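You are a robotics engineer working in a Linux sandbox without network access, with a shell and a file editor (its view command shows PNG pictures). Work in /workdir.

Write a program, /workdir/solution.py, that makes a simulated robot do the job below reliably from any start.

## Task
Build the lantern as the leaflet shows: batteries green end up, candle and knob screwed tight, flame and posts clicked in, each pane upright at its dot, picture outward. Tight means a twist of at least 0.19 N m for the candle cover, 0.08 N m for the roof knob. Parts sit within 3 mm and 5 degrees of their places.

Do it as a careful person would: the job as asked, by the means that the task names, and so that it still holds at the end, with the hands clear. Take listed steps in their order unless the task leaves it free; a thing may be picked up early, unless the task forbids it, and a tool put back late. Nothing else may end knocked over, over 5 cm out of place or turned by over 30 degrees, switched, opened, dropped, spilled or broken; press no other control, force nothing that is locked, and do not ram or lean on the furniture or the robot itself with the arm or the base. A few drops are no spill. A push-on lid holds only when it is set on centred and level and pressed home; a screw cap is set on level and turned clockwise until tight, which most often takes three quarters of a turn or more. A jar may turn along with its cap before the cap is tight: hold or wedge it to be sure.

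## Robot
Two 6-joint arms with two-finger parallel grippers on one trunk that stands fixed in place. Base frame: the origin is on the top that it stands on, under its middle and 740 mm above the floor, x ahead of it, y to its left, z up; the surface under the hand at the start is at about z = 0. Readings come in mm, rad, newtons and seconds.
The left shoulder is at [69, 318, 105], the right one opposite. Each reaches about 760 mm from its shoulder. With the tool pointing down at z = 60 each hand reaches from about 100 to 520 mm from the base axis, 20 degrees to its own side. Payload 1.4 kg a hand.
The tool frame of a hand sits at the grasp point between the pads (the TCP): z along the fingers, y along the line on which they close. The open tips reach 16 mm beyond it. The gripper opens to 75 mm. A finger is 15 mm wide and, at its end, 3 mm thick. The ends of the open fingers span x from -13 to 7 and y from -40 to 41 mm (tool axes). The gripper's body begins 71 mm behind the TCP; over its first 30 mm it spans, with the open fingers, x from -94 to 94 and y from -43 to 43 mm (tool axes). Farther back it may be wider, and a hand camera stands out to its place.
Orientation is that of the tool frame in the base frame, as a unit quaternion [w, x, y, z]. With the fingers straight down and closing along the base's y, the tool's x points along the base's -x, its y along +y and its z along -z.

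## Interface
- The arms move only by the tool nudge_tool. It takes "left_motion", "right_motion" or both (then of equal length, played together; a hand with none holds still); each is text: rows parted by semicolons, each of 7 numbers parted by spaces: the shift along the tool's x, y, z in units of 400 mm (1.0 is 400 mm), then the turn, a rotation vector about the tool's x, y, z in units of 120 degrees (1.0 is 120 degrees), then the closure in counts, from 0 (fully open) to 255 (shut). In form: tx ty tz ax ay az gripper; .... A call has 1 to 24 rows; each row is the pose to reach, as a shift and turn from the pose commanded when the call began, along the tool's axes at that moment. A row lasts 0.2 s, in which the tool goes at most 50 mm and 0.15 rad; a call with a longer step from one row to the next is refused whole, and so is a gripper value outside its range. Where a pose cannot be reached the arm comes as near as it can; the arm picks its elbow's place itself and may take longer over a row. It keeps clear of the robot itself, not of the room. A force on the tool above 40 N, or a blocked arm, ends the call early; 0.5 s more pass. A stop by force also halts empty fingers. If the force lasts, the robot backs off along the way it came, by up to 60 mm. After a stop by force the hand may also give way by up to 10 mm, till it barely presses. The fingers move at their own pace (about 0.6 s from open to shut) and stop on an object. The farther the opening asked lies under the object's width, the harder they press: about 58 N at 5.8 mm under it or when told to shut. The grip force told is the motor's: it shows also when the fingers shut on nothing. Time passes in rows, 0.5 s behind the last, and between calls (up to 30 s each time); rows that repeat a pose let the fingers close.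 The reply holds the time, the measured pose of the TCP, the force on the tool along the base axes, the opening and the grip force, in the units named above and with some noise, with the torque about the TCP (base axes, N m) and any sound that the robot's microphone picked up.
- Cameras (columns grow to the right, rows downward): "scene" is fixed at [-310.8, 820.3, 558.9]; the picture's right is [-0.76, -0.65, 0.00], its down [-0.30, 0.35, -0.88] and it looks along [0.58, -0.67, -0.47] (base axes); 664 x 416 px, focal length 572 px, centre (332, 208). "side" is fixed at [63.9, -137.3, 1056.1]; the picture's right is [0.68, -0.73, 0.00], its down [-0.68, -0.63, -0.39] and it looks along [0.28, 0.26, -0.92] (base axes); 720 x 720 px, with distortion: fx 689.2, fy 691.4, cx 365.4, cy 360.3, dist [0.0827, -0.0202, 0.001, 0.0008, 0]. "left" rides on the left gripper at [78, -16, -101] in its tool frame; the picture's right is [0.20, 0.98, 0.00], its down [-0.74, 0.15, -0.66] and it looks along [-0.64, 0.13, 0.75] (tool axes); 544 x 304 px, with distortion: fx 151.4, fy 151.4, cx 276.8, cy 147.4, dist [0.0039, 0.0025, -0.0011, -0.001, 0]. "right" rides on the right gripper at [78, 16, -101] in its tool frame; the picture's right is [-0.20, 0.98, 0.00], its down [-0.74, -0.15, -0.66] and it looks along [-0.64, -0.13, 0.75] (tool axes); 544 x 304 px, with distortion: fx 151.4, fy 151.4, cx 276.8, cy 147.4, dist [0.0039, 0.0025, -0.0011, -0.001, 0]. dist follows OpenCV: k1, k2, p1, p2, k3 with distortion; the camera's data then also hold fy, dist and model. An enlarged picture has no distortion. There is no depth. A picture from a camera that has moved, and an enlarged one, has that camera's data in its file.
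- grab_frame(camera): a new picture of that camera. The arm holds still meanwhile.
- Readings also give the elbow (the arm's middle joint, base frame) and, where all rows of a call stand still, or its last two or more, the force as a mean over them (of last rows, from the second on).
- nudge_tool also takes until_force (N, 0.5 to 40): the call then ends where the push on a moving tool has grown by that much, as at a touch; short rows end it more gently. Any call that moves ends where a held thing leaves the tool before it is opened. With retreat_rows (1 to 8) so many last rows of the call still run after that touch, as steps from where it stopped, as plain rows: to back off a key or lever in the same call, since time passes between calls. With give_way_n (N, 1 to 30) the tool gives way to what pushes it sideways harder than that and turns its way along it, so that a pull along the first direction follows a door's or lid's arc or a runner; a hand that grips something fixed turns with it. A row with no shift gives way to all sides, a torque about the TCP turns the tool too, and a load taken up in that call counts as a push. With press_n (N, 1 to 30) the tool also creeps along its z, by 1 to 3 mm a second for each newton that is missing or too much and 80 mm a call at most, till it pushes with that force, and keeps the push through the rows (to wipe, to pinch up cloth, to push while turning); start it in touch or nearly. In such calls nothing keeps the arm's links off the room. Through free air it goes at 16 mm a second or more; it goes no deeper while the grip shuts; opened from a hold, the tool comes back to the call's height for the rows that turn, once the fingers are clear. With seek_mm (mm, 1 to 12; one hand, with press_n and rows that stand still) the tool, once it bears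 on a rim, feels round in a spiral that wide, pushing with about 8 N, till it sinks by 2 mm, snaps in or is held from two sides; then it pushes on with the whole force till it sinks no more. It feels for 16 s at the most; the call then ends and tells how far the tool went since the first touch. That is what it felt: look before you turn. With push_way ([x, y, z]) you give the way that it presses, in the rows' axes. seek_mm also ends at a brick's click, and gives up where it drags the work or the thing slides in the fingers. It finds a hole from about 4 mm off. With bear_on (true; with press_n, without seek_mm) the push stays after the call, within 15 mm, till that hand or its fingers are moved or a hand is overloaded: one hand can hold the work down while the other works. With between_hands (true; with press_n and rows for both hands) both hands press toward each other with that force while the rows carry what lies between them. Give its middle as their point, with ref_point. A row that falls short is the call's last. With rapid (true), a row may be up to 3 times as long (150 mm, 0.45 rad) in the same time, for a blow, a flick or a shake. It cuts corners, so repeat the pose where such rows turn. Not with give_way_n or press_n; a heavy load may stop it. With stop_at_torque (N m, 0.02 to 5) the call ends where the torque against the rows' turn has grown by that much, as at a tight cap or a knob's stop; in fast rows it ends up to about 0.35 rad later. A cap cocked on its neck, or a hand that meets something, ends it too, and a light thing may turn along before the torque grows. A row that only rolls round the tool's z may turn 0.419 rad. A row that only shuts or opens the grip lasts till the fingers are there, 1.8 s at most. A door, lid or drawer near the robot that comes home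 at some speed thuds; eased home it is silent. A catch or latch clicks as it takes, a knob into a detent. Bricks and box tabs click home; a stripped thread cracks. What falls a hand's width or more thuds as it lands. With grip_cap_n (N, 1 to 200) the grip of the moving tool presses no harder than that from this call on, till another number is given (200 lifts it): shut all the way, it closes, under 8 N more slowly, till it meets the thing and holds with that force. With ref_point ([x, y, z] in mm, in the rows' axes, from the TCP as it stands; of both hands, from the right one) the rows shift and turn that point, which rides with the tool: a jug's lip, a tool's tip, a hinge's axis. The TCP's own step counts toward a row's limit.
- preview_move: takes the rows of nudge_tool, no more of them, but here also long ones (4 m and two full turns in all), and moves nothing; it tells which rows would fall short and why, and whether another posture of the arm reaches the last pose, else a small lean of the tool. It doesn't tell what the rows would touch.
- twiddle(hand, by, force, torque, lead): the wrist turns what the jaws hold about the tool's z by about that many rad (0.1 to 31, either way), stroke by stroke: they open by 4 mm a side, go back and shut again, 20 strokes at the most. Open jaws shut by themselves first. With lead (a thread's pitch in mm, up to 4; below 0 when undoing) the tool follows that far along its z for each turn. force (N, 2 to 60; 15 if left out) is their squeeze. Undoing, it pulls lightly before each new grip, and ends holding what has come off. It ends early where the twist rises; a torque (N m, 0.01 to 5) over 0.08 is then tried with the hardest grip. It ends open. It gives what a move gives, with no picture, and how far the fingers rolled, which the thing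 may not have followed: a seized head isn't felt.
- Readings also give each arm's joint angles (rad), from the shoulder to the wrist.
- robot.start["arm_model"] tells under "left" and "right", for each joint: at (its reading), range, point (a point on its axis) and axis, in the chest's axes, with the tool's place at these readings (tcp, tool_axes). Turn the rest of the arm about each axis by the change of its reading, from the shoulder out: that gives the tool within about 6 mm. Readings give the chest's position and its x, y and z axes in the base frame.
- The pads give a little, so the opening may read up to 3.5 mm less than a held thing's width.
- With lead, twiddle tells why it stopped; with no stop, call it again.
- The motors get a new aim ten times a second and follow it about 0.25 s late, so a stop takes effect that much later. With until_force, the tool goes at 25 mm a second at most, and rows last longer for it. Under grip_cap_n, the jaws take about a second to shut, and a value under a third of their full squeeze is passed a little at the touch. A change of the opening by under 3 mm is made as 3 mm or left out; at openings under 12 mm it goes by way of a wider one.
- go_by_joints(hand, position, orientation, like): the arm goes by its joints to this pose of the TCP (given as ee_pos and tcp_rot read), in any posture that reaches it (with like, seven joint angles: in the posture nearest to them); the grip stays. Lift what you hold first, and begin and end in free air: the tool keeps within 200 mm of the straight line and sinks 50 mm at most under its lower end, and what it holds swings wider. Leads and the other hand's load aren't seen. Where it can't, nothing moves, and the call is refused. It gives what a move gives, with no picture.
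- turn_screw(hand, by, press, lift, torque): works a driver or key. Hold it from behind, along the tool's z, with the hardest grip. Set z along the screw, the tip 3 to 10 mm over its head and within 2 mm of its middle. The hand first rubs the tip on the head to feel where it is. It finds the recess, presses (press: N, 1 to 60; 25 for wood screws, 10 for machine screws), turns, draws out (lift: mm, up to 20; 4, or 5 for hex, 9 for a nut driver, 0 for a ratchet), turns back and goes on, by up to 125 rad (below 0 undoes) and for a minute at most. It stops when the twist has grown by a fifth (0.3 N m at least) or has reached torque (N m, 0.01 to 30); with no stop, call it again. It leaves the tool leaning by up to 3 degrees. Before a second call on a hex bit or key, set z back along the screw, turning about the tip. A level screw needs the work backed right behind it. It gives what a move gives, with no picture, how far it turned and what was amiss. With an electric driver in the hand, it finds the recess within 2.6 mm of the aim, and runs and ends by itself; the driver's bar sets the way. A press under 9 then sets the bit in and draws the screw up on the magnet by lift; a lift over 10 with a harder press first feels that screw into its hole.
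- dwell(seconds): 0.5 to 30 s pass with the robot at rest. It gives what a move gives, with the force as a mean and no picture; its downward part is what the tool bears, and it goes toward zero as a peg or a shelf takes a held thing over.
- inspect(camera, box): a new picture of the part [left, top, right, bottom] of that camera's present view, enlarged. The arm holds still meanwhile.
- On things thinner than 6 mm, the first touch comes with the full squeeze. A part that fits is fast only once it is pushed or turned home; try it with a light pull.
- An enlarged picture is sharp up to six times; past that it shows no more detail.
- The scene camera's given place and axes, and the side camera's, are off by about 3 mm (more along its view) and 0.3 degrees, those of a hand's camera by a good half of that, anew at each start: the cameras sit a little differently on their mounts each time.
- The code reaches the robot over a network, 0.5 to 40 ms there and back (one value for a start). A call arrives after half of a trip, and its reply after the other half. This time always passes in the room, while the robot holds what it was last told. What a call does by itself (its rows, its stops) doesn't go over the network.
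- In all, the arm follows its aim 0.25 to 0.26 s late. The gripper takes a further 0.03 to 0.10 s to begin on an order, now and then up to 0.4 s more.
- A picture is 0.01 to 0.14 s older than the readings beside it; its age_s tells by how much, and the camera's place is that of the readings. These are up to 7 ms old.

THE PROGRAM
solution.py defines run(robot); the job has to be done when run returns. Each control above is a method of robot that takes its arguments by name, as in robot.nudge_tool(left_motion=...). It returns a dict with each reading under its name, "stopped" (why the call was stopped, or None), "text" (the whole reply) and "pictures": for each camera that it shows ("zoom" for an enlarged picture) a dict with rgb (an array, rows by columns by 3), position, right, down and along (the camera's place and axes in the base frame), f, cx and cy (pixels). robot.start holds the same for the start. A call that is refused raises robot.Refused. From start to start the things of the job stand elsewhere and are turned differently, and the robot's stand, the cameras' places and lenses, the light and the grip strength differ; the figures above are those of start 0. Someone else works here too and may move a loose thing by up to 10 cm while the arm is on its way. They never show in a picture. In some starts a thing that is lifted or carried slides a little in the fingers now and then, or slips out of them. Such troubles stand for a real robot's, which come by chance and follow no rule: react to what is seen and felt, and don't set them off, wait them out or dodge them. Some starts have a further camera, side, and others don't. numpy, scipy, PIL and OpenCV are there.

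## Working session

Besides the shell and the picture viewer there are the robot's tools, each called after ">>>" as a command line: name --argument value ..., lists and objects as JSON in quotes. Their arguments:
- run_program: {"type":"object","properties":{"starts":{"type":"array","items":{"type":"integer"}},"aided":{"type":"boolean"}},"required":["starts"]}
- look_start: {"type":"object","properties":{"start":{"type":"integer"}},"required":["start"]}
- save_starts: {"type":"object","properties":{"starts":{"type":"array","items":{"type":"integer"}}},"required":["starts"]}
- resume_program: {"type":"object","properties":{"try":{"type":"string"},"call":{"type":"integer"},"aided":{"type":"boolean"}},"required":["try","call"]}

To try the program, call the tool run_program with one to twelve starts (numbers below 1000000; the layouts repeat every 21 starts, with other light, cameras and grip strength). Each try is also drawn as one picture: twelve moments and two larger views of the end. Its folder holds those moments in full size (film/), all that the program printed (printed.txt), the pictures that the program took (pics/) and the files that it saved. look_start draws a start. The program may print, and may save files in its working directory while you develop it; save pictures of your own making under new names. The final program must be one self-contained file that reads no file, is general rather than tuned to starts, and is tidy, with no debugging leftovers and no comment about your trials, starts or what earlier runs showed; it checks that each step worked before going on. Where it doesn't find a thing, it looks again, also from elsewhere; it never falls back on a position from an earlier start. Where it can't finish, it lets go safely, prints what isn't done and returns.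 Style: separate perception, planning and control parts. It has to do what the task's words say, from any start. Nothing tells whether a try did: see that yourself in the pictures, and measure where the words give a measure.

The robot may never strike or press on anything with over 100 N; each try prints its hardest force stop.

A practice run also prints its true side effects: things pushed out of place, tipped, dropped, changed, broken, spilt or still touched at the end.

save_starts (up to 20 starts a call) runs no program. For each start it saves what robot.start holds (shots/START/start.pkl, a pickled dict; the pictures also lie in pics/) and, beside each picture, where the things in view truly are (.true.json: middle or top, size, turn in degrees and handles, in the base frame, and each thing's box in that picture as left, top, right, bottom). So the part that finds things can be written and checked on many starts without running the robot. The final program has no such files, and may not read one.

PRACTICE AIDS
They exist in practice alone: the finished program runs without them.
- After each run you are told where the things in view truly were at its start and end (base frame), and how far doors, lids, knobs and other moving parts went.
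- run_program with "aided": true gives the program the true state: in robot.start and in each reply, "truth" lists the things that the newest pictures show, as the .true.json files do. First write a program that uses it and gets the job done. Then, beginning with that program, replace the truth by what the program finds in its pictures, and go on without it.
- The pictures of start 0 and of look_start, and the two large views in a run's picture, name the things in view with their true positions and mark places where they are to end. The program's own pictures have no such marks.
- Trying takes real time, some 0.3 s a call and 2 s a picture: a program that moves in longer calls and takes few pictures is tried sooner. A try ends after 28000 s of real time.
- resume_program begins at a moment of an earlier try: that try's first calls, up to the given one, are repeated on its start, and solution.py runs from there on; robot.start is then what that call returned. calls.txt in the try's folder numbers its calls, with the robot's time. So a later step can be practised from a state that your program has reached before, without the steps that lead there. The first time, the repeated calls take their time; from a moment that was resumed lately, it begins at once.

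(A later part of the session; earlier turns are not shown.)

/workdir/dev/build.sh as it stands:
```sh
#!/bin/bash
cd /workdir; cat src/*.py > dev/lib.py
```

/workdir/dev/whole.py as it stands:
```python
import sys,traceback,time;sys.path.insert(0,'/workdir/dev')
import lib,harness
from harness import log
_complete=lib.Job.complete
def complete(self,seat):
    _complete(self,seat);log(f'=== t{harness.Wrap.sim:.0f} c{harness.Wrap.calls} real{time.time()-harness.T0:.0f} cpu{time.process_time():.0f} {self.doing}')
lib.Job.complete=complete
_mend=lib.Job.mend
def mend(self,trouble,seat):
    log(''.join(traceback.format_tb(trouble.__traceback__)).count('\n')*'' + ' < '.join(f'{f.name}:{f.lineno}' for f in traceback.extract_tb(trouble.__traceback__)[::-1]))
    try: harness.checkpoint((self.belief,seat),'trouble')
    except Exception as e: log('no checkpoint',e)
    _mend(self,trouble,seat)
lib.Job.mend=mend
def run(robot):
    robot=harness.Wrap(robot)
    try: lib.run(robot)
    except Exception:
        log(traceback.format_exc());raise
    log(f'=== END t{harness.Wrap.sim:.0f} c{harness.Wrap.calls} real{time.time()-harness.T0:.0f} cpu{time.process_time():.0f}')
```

```bash
cd /workdir && cat src/g_eyes.py src/j_control.py src/l_scout.py
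```

```text
# ============================================================================
# Perception: looking at things
# ============================================================================

class Eyes:
    """Takes pictures and corrects the belief by them."""

    ENOUGH, GOOD, CLEAR = 0.42, 0.7, 0.85
    BLUR = vec(0.08, 0.08, 0.08, 0.0015, 0.0015, 0.0015)

    def __init__(self, robot, belief):
        self.robot, self.belief = robot, belief
        self.lenses = {name: View(name, picture) for name, picture in robot.start["pictures"].items()}

    def eye(self, camera):
        return self.belief.frame(self.belief.cameras[camera])

    def part(self, camera, box):
        reply = self.robot.inspect(camera=camera, box=[int(round(v)) for v in box])
        return View(camera, reply["pictures"]["zoom"], self.lenses[camera].grey)

    def panorama(self, camera):
        """All that a camera sees, pieced together from enlarged pictures."""
        lens, count = self.lenses[camera], 3 if camera in HANDS else 2
        size = vec(lens.width, lens.height)
        span = size / (count - 0.1)
        corners = itertools.product(*np.linspace(0, size - span, count).T)
        tiles = [self.robot.inspect(camera=camera, box=[int(v) for v in (*low, *(low + span))])["pictures"]["zoom"] for low in corners]
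        focal = tiles[0]["f"]
        gain = focal / lens.focal[0]
        centre, canvas = (lens.centre + 0.5) * gain, np.zeros((*(size[::-1] * gain).astype(int), 3), np.uint8)
        for tile in tiles:
            k = focal / tile["f"]
            warp = np.column_stack([k * np.eye(2), centre - 0.5 - k * vec(tile["cx"] - 0.5, tile["cy"] - 0.5)])
            cv2.warpAffine(np.asarray(tile["rgb"], np.uint8), warp, canvas.shape[1::-1], canvas, borderMode=cv2.BORDER_TRANSPARENT)
        return View(camera, dict(tiles[0], rgb=canvas, f=focal, fy=focal, cx=centre[0], cy=centre[1]), lens.grey).trimmed(0.022)

    def close_up(self, camera, points, margin):
        """An enlarged picture of these points and so many mm around them; None if they are out of view."""
        lens, local = self.lenses[camera], apply(inverse(self.eye(camera)), points)
        pixels = lens.project(local)
        seen = lens.inside(pixels, 4)
        if not seen.any():
            return None
        size = vec(lens.width, lens.height)
        border = margin * lens.focal[0] / local[seen, 2].min()
        low, high = pixels[seen].min(0) - border, pixels[seen].max(0) + border
        half = size / 2 * np.clip(((high - low) / size).max(), 1 / 6, 1)
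        middle = np.clip((low + high) / 2, half, size - half)
        return self.part(camera, np.concatenate([middle - half, middle + half]))

    def screens(self, camera, x=None):
        """What may hide something from a camera: bodies in its frame, and the arms' balls."""
        belief = self.belief
        back = inverse(belief.frame(belief.cameras[camera], x))
        things = belief.things + [finger for hand in HANDS for finger in belief.fingers[hand].values()]
        bodies = {thing: (back @ belief.frame(thing, x), thing.kind.shape.solids, thing.kind.skin) for thing in things}
        bodies.update({hand: (back @ belief.frame(hand, x), PALM, 2.0) for hand in HANDS})
        centres, radii = (np.concatenate(a) for a in zip(*([b[-COARSE_BALLS:] for b in belief.balls(hand)] for hand in HANDS)))
        centres = apply(back, centres)
        outside = np.linalg.norm(centres, axis=1) > radii + 3
        return bodies, (centres[outside], radii[outside])

    def sees(self, camera, points, but=()):
        """Which of these points a camera has in view."""
        local = apply(inverse(self.eye(camera)), points)
        bodies, balls = self.screens(camera)
        covered = hidden(local, [body for thing, body in bodies.items() if thing not in but], balls)
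        return self.lenses[camera].inside(self.lenses[camera].project(local), 4) & ~covered

    def due(self, view, thing):
        """The share of a thing's edges under which a picture hints that it has shifted.

        A slide in the fingers shows best from the other hand. A hand sees its own pane edge on, which tells nothing of that.
        """
        if thing.parent == view.camera and thing.kind in PANES.values():
            return 0.0
        return self.CLEAR if view.camera in HANDS and thing.parent == OTHER[view.camera] else self.GOOD

    def study(self, view, things, jolts=True):
        """Corrects the belief by a picture. Tells for each thing in view the share of its edges that were found."""
        shares, things, tried = {}, list(things), set()
        if view is None:
            return shares
        fit, K = self.fit(view, things)
        while True:
            seen = {t: share for t, share, count in zip(things, fit.support, fit.counts) if count >= 8}
            shares.update(seen)
            if not seen:
                return shares
            worst = min(seen, key=seen.get)
            suspects = [t for t in seen if seen[t] < self.due(view, t) and root_of(t) not in tried]
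            if jolts and suspects:
                suspect = min(suspects, key=seen.get)
                tried.add(root_of(suspect))
                fit, K = self.second_opinion(view, things, suspect, fit, K)
            elif seen[worst] >= self.ENOUGH:
                self.accept(fit, K)
                return shares
            elif len(seen) > 1:
                things = [t for t in seen if t is not worst]
                fit, K = self.fit(view, things)
            else:
                return shares

    def accept(self, fit, K, only=None):
        """Takes a fit into the belief; or only what it tells of some things."""
        change, gain = K @ fit.x, K @ (np.eye(len(fit.x)) - fit.cov) @ K.T
        if only:
            others = np.ones(len(change), bool)
            for thing in only:
                others[thing.slot] = False
            change[others], gain[np.ix_(others, others)] = 0, 0
        self.belief.correct(change, gain)

    def second_opinion(self, view, things, suspect, fit, K):
        """Fits again under each guess at what has shifted, and keeps the one that explains much more."""
        belief, k, guesses = self.belief, things.index(suspect), []
        if view.camera in HANDS and len({root_of(t) for t, count in zip(things, fit.counts) if count >= 8}) > 1:
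            guesses.append((belief.shake, view.camera))
        guesses.append((belief.jolt, suspect))
        if suspect.parent in HANDS:
            guesses += [(belief.slip, suspect, depth) for depth in (-8, 8, 16)]
            if view.camera == OTHER[suspect.parent]:
                guesses += [(belief.slip, suspect, 4, angle) for angle in (-0.4, 0.4)] + [(self.search_grip, view, suspect)]
        if root_of(suspect) is not suspect and not suspect.fixed:
            guesses.append((belief.unsettle, suspect))
        before, least = belief.snapshot(), max(fit.support[k] + min(0.14, (1 - fit.support[k]) / 2), 0.58)
        best = fit.score + 7, before, fit, K
        for allow, *arguments in guesses:
            belief.restore(before)
            allow(*arguments)
            other, other_K = self.fit(view, things)
            if other.support[k] > least and other.score > best[0]:
                trace("jolted", allow.__name__, suspect.kind.name, fit.support[k], other.support[k], fit.score, other.score)
                best = other.score + 3, belief.snapshot(), other, other_K
        belief.restore(best[1])
        return best[2:]

    def search_grip(self, view, thing):
        """Supposes that a held thing has slid and turned between the pads to where its colours best suit a picture."""
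        pads, spots = shift(0, 0, 6) @ turn_x(math.pi / 2), box_corners(range(-42, 43, 6), range(-42, 43, 6), (0,))
        eye, T = inverse(self.belief.frame(thing.parent) @ pads) @ self.eye(view.camera), turn_z(-1) @ inverse(pads) @ thing.local
        scores, yaws = hunches(Colours(view), eye, [(thing.kind, T)], spots, 5, 2)
        thing.local = pads @ standing(*spots[scores.argmax()], yaws[scores.argmax()]) @ T
        self.belief.jolt(thing)

    def fit(self, view, things):
        """Fits things to a picture. Gives the fit, and how the state follows from its unknowns."""
        belief, camera = self.belief, self.belief.cameras[view.camera]
        middles = [shift(*t.kind.middle) for t in things]
        weight = np.tile(vec(1, 1, 1, 50, 50, 50), len(things))
        G = np.vstack([belief.slope(t, camera, belief.frame(t) @ M) for t, M in zip(things, middles)]) * weight[:, None]
        blur = (np.tile(self.BLUR, len(things)) * weight) ** 2
        values, vectors = np.linalg.eigh(G @ belief.P @ G.T + np.diag(blur))
        standard = vectors / np.sqrt(values)
        K, B = belief.P @ G.T @ standard, (blur / weight)[:, None] * standard

        def places(u):
            x = belief.x + K @ u
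            back = inverse(belief.frame(camera, x))
            return [back @ belief.frame(t, x) @ M @ nudge_of(b) @ inverse(M) for t, M, b in zip(things, middles, (B @ u).reshape(-1, 6))]

        def screens(u):
            bodies, balls = self.screens(view.camera, x=belief.x + K @ u)
            return [([body for other, body in bodies.items() if other is not t], balls) for t in things]

        return Fit([(view, t.kind.shape) for t in things], places, screens, len(values)), K

    def look(self, cameras, things, points, margin=14):
        """Studies a close-up of these points from each camera that has them in view; tells the best shares."""
        best = {}
        for camera in cameras:
            if camera in self.lenses and self.sees(camera, points, but=things).any():
                for thing, share in self.study(self.close_up(camera, points, margin), things).items():
                    best[thing] = max(best.get(thing, 0), share)
        return best


# ============================================================================
# Control: moving the arms
# ============================================================================

class Trouble(Exception):
    """A step did not go as it should."""

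    mended = False


class Lost(Trouble):
    """A thing is not where it was believed to be."""

    WORDS = "is not where it was expected"

    def __init__(self, thing):
        super().__init__(f"the {thing.kind.name} {self.WORDS}")
        self.thing = thing


class Dropped(Lost):
    """A thing has slipped out of the fingers."""

    WORDS = "has slipped out of the fingers"


class Stranded(Lost):
    """No move helps a thing on from where it is believed to be."""

    WORDS = "cannot be brought to its seat from where it is"


def quaternion_of(T):
    x, y, z, w = Rotation.from_matrix(T[:3, :3]).as_quat()
    return [w, x, y, z]


class Arms:
    """Sends motions, given in true poses and postures, and keeps the belief's readings up to date."""

    def __init__(self, robot, belief):
        self.robot, self.belief = robot, belief
        self.reply, self.clicks = robot.start, 0
        self.aim = {hand: belief.q[hand].copy() for hand in HANDS}
        self.sag = {hand: np.zeros(6) for hand in HANDS}
        self.closure = {hand: 0 for hand in HANDS}
        self.adrift = {hand: True for hand in HANDS}

    def _take(self, reply, approach=None):
        self.reply = reply
        self.belief.read(reply, approach)
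        self.clicks += any(sound in reply["text"].partition("heard")[2] for sound in ("snap", "click"))
        return reply

    def play(self, hand, aims, closure=None):
        """Plays rows of read postures, with more between them where they lie far apart. Tells why it stopped early, or None."""
        closure, steps = self.closure[hand] if closure is None else closure, [self.aim[hand]]
        for aim in np.clip(aims, JOINT_LOW + 0.004, JOINT_HIGH - 0.004):
            count = math.ceil(max(gap_between(*link_frames(arm_foot(hand), np.array([steps[-1], aim]))[-1]) / vec(47, 0.143)))
            steps += list(np.linspace(steps[-1], aim, count + 2 if count > 1 else 2)[1:])
        for at in range(1, len(steps), 24):
            chunk = np.array(steps[at:at + 24])
            back = inverse(tool_pose(arm_foot(hand), self.aim[hand]))
            rows = ["%.6f %.6f %.6f %.6f %.6f %.6f %d" % (*twist_of(back @ T) / np.repeat([400, 120 * DEG], 3), closure)
                    for T in link_frames(arm_foot(hand), chunk)[-1]]
            reply = self.robot.nudge_tool(**{hand + "_motion": "; ".join(rows)})
            trail = np.vstack([self.belief.q[hand], chunk])
            apart = np.abs(trail - chunk[-1]) > 0.012
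            last = len(trail) - 1 - np.argmax(apart[::-1], axis=0)
            came = np.where(apart.any(0), trail[last, np.arange(6)], self.belief.q[hand])
            self._take(reply, None if reply["stopped"] else {hand: came})
            self.closure[hand], self.aim[hand] = closure, chunk[-1]
            stopped = reply["stopped"] or ("out of reach" if "out of reach" in reply["text"] else None)
            if stopped:
                self.aim[hand], self.adrift[hand] = self.belief.q[hand].copy(), True
            if "the robot's body" in reply["text"]:
                self.belief.wariness = min(self.belief.wariness + 2.5, 10)
            self.feel_loads()
            if stopped:
                return stopped
        return None

    def feel_loads(self):
        """Makes sure that the fingers still stand on what they are believed to hold."""
        for hand in HANDS:
            held = self.belief.held(hand)
            if held and self.closure[hand] == 255 and self.belief.opening[hand] < max(held.kind.width - 7, 0.25):
                raise Dropped(held)

    def anchor(self, hand):
        """Makes the commanded pose known again, in free air, after the robot has changed it by itself."""
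        if self.adrift[hand]:
            q = np.clip(self.belief.q[hand], JOINT_LOW + 0.02, JOINT_HIGH - 0.02)
            T = tool_pose(arm_foot(hand), q)
            try:
                self._take(self.robot.go_by_joints(hand=hand, position=T[:3, 3].tolist(), orientation=quaternion_of(T)))
            except self.robot.Refused:
                pass
            self.aim[hand], self.adrift[hand] = q, False

    def paced(self, hand, path, pace=1.0):
        """Rows along straight joins of read postures, easing in and out and slowing at corners."""
        rows = []
        for a, b in zip(path, path[1:]):
            tools = link_frames(arm_foot(hand), np.linspace(a, b, 9))[-1]
            need = max(max(d / 44, turn / 0.135) for d, turn in (gap_between(A, B) for A, B in zip(tools, tools[1:]))) * 8
            need = max(need, np.abs(b - a).max() / 0.17) / pace
            speeds = np.ones(1) if need < 0.5 else np.concatenate([[0.55], np.ones(max(math.ceil(need - 0.95), 0)), [0.4]])
            rows += [a + share * (b - a) for share in np.cumsum(speeds) / speeds.sum()]
        return rows

    def follow(self, hand, path, closure=None, pace=1.0):
        """Goes from where the arm is through these true postures."""
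        aims = [self.aim[hand]] + [self.belief.reading_for(hand, q) + self.sag[hand] for q in path]
        stopped = self.play(hand, self.paced(hand, aims, pace), closure)
        if stopped:
            raise Trouble(f"the {hand} arm was stopped on its way: {stopped}")

    def go(self, hand, goal, opening=None, margin=26.0, known=None):
        """Goes round all obstacles to a true posture; by a known, narrow route if no roomy one is found."""
        belief = self.belief
        if opening is None and travel(belief.posture(hand), goal) < 1:
            return
        room = Room(belief, hand, max(belief.opening[hand], opening or 0))
        for share in (1.0, 0.6, 0.3):
            path = known if share < 0.5 and known is not None else route(room, belief.posture(hand), goal, margin * share)
            if path is not None:
                self.anchor(hand)
                return self.follow(hand, path[1:], None if opening is None else closure_for(opening), 0.5 + share / 2)
        raise Trouble(f"no free way for the {hand} arm")

    def postures_for(self, hand, tools):
        Q = eased_postures(self.belief.foot(hand), tools, self.belief.joint_error(hand))
        if np.isnan(Q).any():
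            raise Trouble(f"out of the {hand} arm's reach")
        return Q

    def aims_for(self, hand, tools):
        return np.array([self.belief.reading_for(hand, q) for q in self.postures_for(hand, tools)]) + self.sag[hand]

    def line(self, hand, *goals, step=14.0, kept=0.0):
        """Moves the tool straight through true poses, by so many mm a row; each joint's command keeps up to so much of its lead."""
        self.anchor(hand)
        tools = [self.belief.frame(hand)]
        for goal in goals:
            distance, angle = gap_between(tools[-1], goal)
            count = max(1, math.ceil(max(distance / step, angle / 0.1)))
            tools += [blend(tools[-1], goal, (k + 1) / count) for k in range(count)]
        lead = self.aim[hand] - self.belief.q[hand] - self.sag[hand]
        kept = np.clip(lead, -kept, kept)
        return self.play(hand, self.aims_for(hand, tools[1:]) + np.linspace(lead, kept, len(tools))[1:])

    def creep(self, hand, *goals, step=1.5):
        """A short, exact move from free air: the joints are taken to lag after it as they do before it."""
        return self.line(hand, *goals, step=step, kept=0.012)

    def hover(self, hand, *goals, step=14.0):
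        """Moves straight through free air."""
        stopped = self.line(hand, *goals, step=step)
        if stopped == "out of reach" and gap_between(self.belief.frame(hand), goals[-1])[0] < 8:
            return
        if stopped:
            raise Trouble(f"the {hand} hand was stopped: {stopped}")
        self.learn_sag(hand)

    def learn_sag(self, hand):
        """Takes in how far the arm, at rest in free air, stays behind its command beyond what friction explains."""
        lag = self.aim[hand] - self.belief.q[hand] - self.sag[hand]
        self.sag[hand] = np.clip(self.sag[hand] + lag - 0.8 * np.clip(lag, -0.007, 0.007), -0.04, 0.04)

    def press(self, hand, point, newtons):
        """Pushes down at a point, from where the arm is."""
        self.anchor(hand)
        lead = bends(self.belief.foot(hand), self.belief.posture(hand)[None], point, newtons)[0]
        aim = self.belief.q[hand] + self.sag[hand] + lead
        return self.play(hand, self.paced(hand, [self.aim[hand], aim], 0.25) + [aim])

    def swing(self, hand, tools, point, newtons=0.0):
        """Follows tool poses while pushing down at a point."""
        self.anchor(hand)
        foot = self.belief.foot(hand)
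        return self.play(hand, self.aims_for(hand, tools) + bends(foot, self.postures_for(hand, tools), point, newtons))

    def relax(self, hand):
        """Takes the command back to where the arm is."""
        self.anchor(hand)
        self.play(hand, self.paced(hand, [self.aim[hand], self.belief.q[hand] + self.sag[hand]], 0.6))

    def set_opening(self, hand, opening):
        self.play(hand, [self.aim[hand]], closure_for(opening))


def closure_for(opening):
    return int(round(255 * (1 - np.clip(opening / FULL_OPENING, 0, 1))))


# ============================================================================
# Control: taking the cameras round the table
# ============================================================================

class Scout:
    """Moves the hands' cameras until all things have been found."""

    def __init__(self, belief, eyes, arms):
        self.belief, self.eyes, self.arms = belief, eyes, arms
        self.finder = Finder(belief, eyes)
        self.fixed = [camera for camera in eyes.lenses if camera not in HANDS]
        self.visits = []

    def study_fingers(self, hand):
        points = apply(self.belief.frame(hand), box_corners((-20, 7), (-55, 55), (-30, 16)))
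        self.eyes.study(self.eyes.close_up(hand, points, 5), self.belief.fingers[hand].values(), jolts=False)

    def survey(self):
        """Finds the whole kit."""
        belief, arms, finder = self.belief, self.arms, self.finder
        for hand in HANDS:
            arms.anchor(hand)
            arms.follow(hand, [belief.posture(hand) - vec(0, 0.5, 0, 0, 0, 0), REST], closure=0)
        for hand in HANDS:
            for k, posture in enumerate(SURVEY):
                arms.go(hand, posture * vec(SIDE[hand], 1, 1, 1, SIDE[hand], SIDE[hand]), margin=36)
                finder.scan(self.eyes.panorama(hand))
                if k < 3:
                    self.study_fingers(hand)
            arms.go(hand, REST)
        for camera in self.fixed:
            finder.scan(self.eyes.panorama(camera))
        tried = []
        while finder.missing() and len(tried) < 24:
            doubtful = [t for kind in finder.missing() for t in finder.loose(kind) if not finder.sure(t) and tried.count(t) < 3]
            tried.append(doubtful[0] if doubtful else None)
            self.peek(apply(belief.frame(tried[-1]), tried[-1].kind.middle) if doubtful else self.least_seen())
        if finder.missing():
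            raise Trouble("not found: " + ", ".join(kind.name for kind in finder.missing()))
        finder.settle()

    def least_seen(self, centre=None, reach=160.0):
        """The spot that the cameras have seen least of, near a centre or near any known thing."""
        centres = [self.belief.frame(t)[:3, 3] for t in self.finder.loose() if t.kind is not BAR] if centre is None else [centre]
        beyond = np.maximum(cdist(TABLE_SPOTS, centres or [np.zeros(3)]).min(1) - reach, 0)
        best = np.argmin(self.finder.covered + beyond / 120)
        self.finder.covered += 0.5 * (np.linalg.norm(TABLE_SPOTS - TABLE_SPOTS[best], axis=1) < 70)
        return TABLE_SPOTS[best]

    def go_to_see(self, point, distance, steepness, ignore):
        """Brings a hand's camera to see a point from a side that has not been tried. Tells which hand, if any."""
        belief = self.belief
        earlier = unit(np.reshape([eye for spot, eye in self.visits if norm(spot - point) < 80], (-1, 3)) - point)

        def wish(offsets):
            lengths, ways = np.linalg.norm(offsets, axis=1), unit(offsets)
            again = np.maximum((ways @ earlier.T).max(1, initial=0) - 0.8, 0)
            return ((lengths - distance) / 90) ** 2 + (np.maximum(steepness - ways[:, 2], 0) / 0.15) ** 2 + 25 * again

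        near = "left" if point[1] > 0 else "right"
        for hand in sorted(HANDS, key=lambda h: (belief.held(h) is not None, h != near)):
            way = way_to_see(self.eyes, hand, [point], wish, Room(belief, hand, other=REST), ignore=ignore, margin=40)
            if way is not None:
                self.arms.go(OTHER[hand], REST)
                self.arms.go(hand, way[-1], margin=36, known=way)
                self.visits.append((point, self.eyes.eye(hand)[:3, 3]))
                return hand
        return None

    def peek(self, point, reach=0.0):
        """Scans the table round a point."""
        belief = self.belief
        ignore = [t for t in belief.things if root_of(t).lost or norm(apply(belief.frame(t), t.kind.middle) - point) < 30]
        hand = self.go_to_see(point, 280, 0.72, ignore)
        if hand:
            self.finder.scan(self.eyes.panorama(hand), reach)

    def behold(self, thing):
        """Tells whether a thing shows on its parent, from one of several sides."""
        self.visits = []
        for _ in range(3):
            T = self.belief.frame(thing)
            hand = self.go_to_see(apply(T, thing.kind.middle + 0.3 * thing.kind.high * UP), 200, 0.4, [thing])
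            if hand and self.eyes.look([hand], [thing, thing.parent], apply(T, thing.kind.points), 30).get(thing, 0) >= 0.5:
                return True
        return False

    def recover(self, thing):
        """Finds again a thing on the table that has been moved or has fallen."""
        belief, finder = self.belief, self.finder
        last = belief.frame(thing)[:3, 3] * (1, 1, 0) + 10 * UP
        if thing.kind not in QUARRIES:
            raise Trouble(f"the {thing.kind.name} has fallen and cannot be taken up")
        thing.sightings, finder.covered[:], self.visits = [], 0, []
        belief.jolt(thing)
        for attempt in range(16):
            reach = 135 if attempt < 2 else 260 if attempt < 6 else 900
            if not thing.lost:
                self.peek(apply(belief.frame(thing), thing.kind.middle), reach)
            elif attempt in (2, 6):
                for hand in HANDS:
                    self.arms.go(hand, REST)
                for camera in self.fixed:
                    finder.scan(self.eyes.panorama(camera), reach)
            else:
                self.peek(self.least_seen(last, reach / 2) if attempt else last, reach)
            if not thing.lost and finder.sure(thing):
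                return finder.rest(thing)
        thing.lost = True
        raise Trouble(f"the {thing.kind.name} is not to be found")
```

```bash
cd /workdir && dev/build.sh && python dev/final.py && cp dev/final_solution.py solution.py && cp solution.py dev/final_066.py && python -c "import solution; print('ok')" && md5sum solution.py
```

```text
unused global _ 191
unused global _ 192
3157 lines; longest 140 ; over 140: 0
ok
ca405f8b4bd18b0f839b19aea14398f3  solution.py
```

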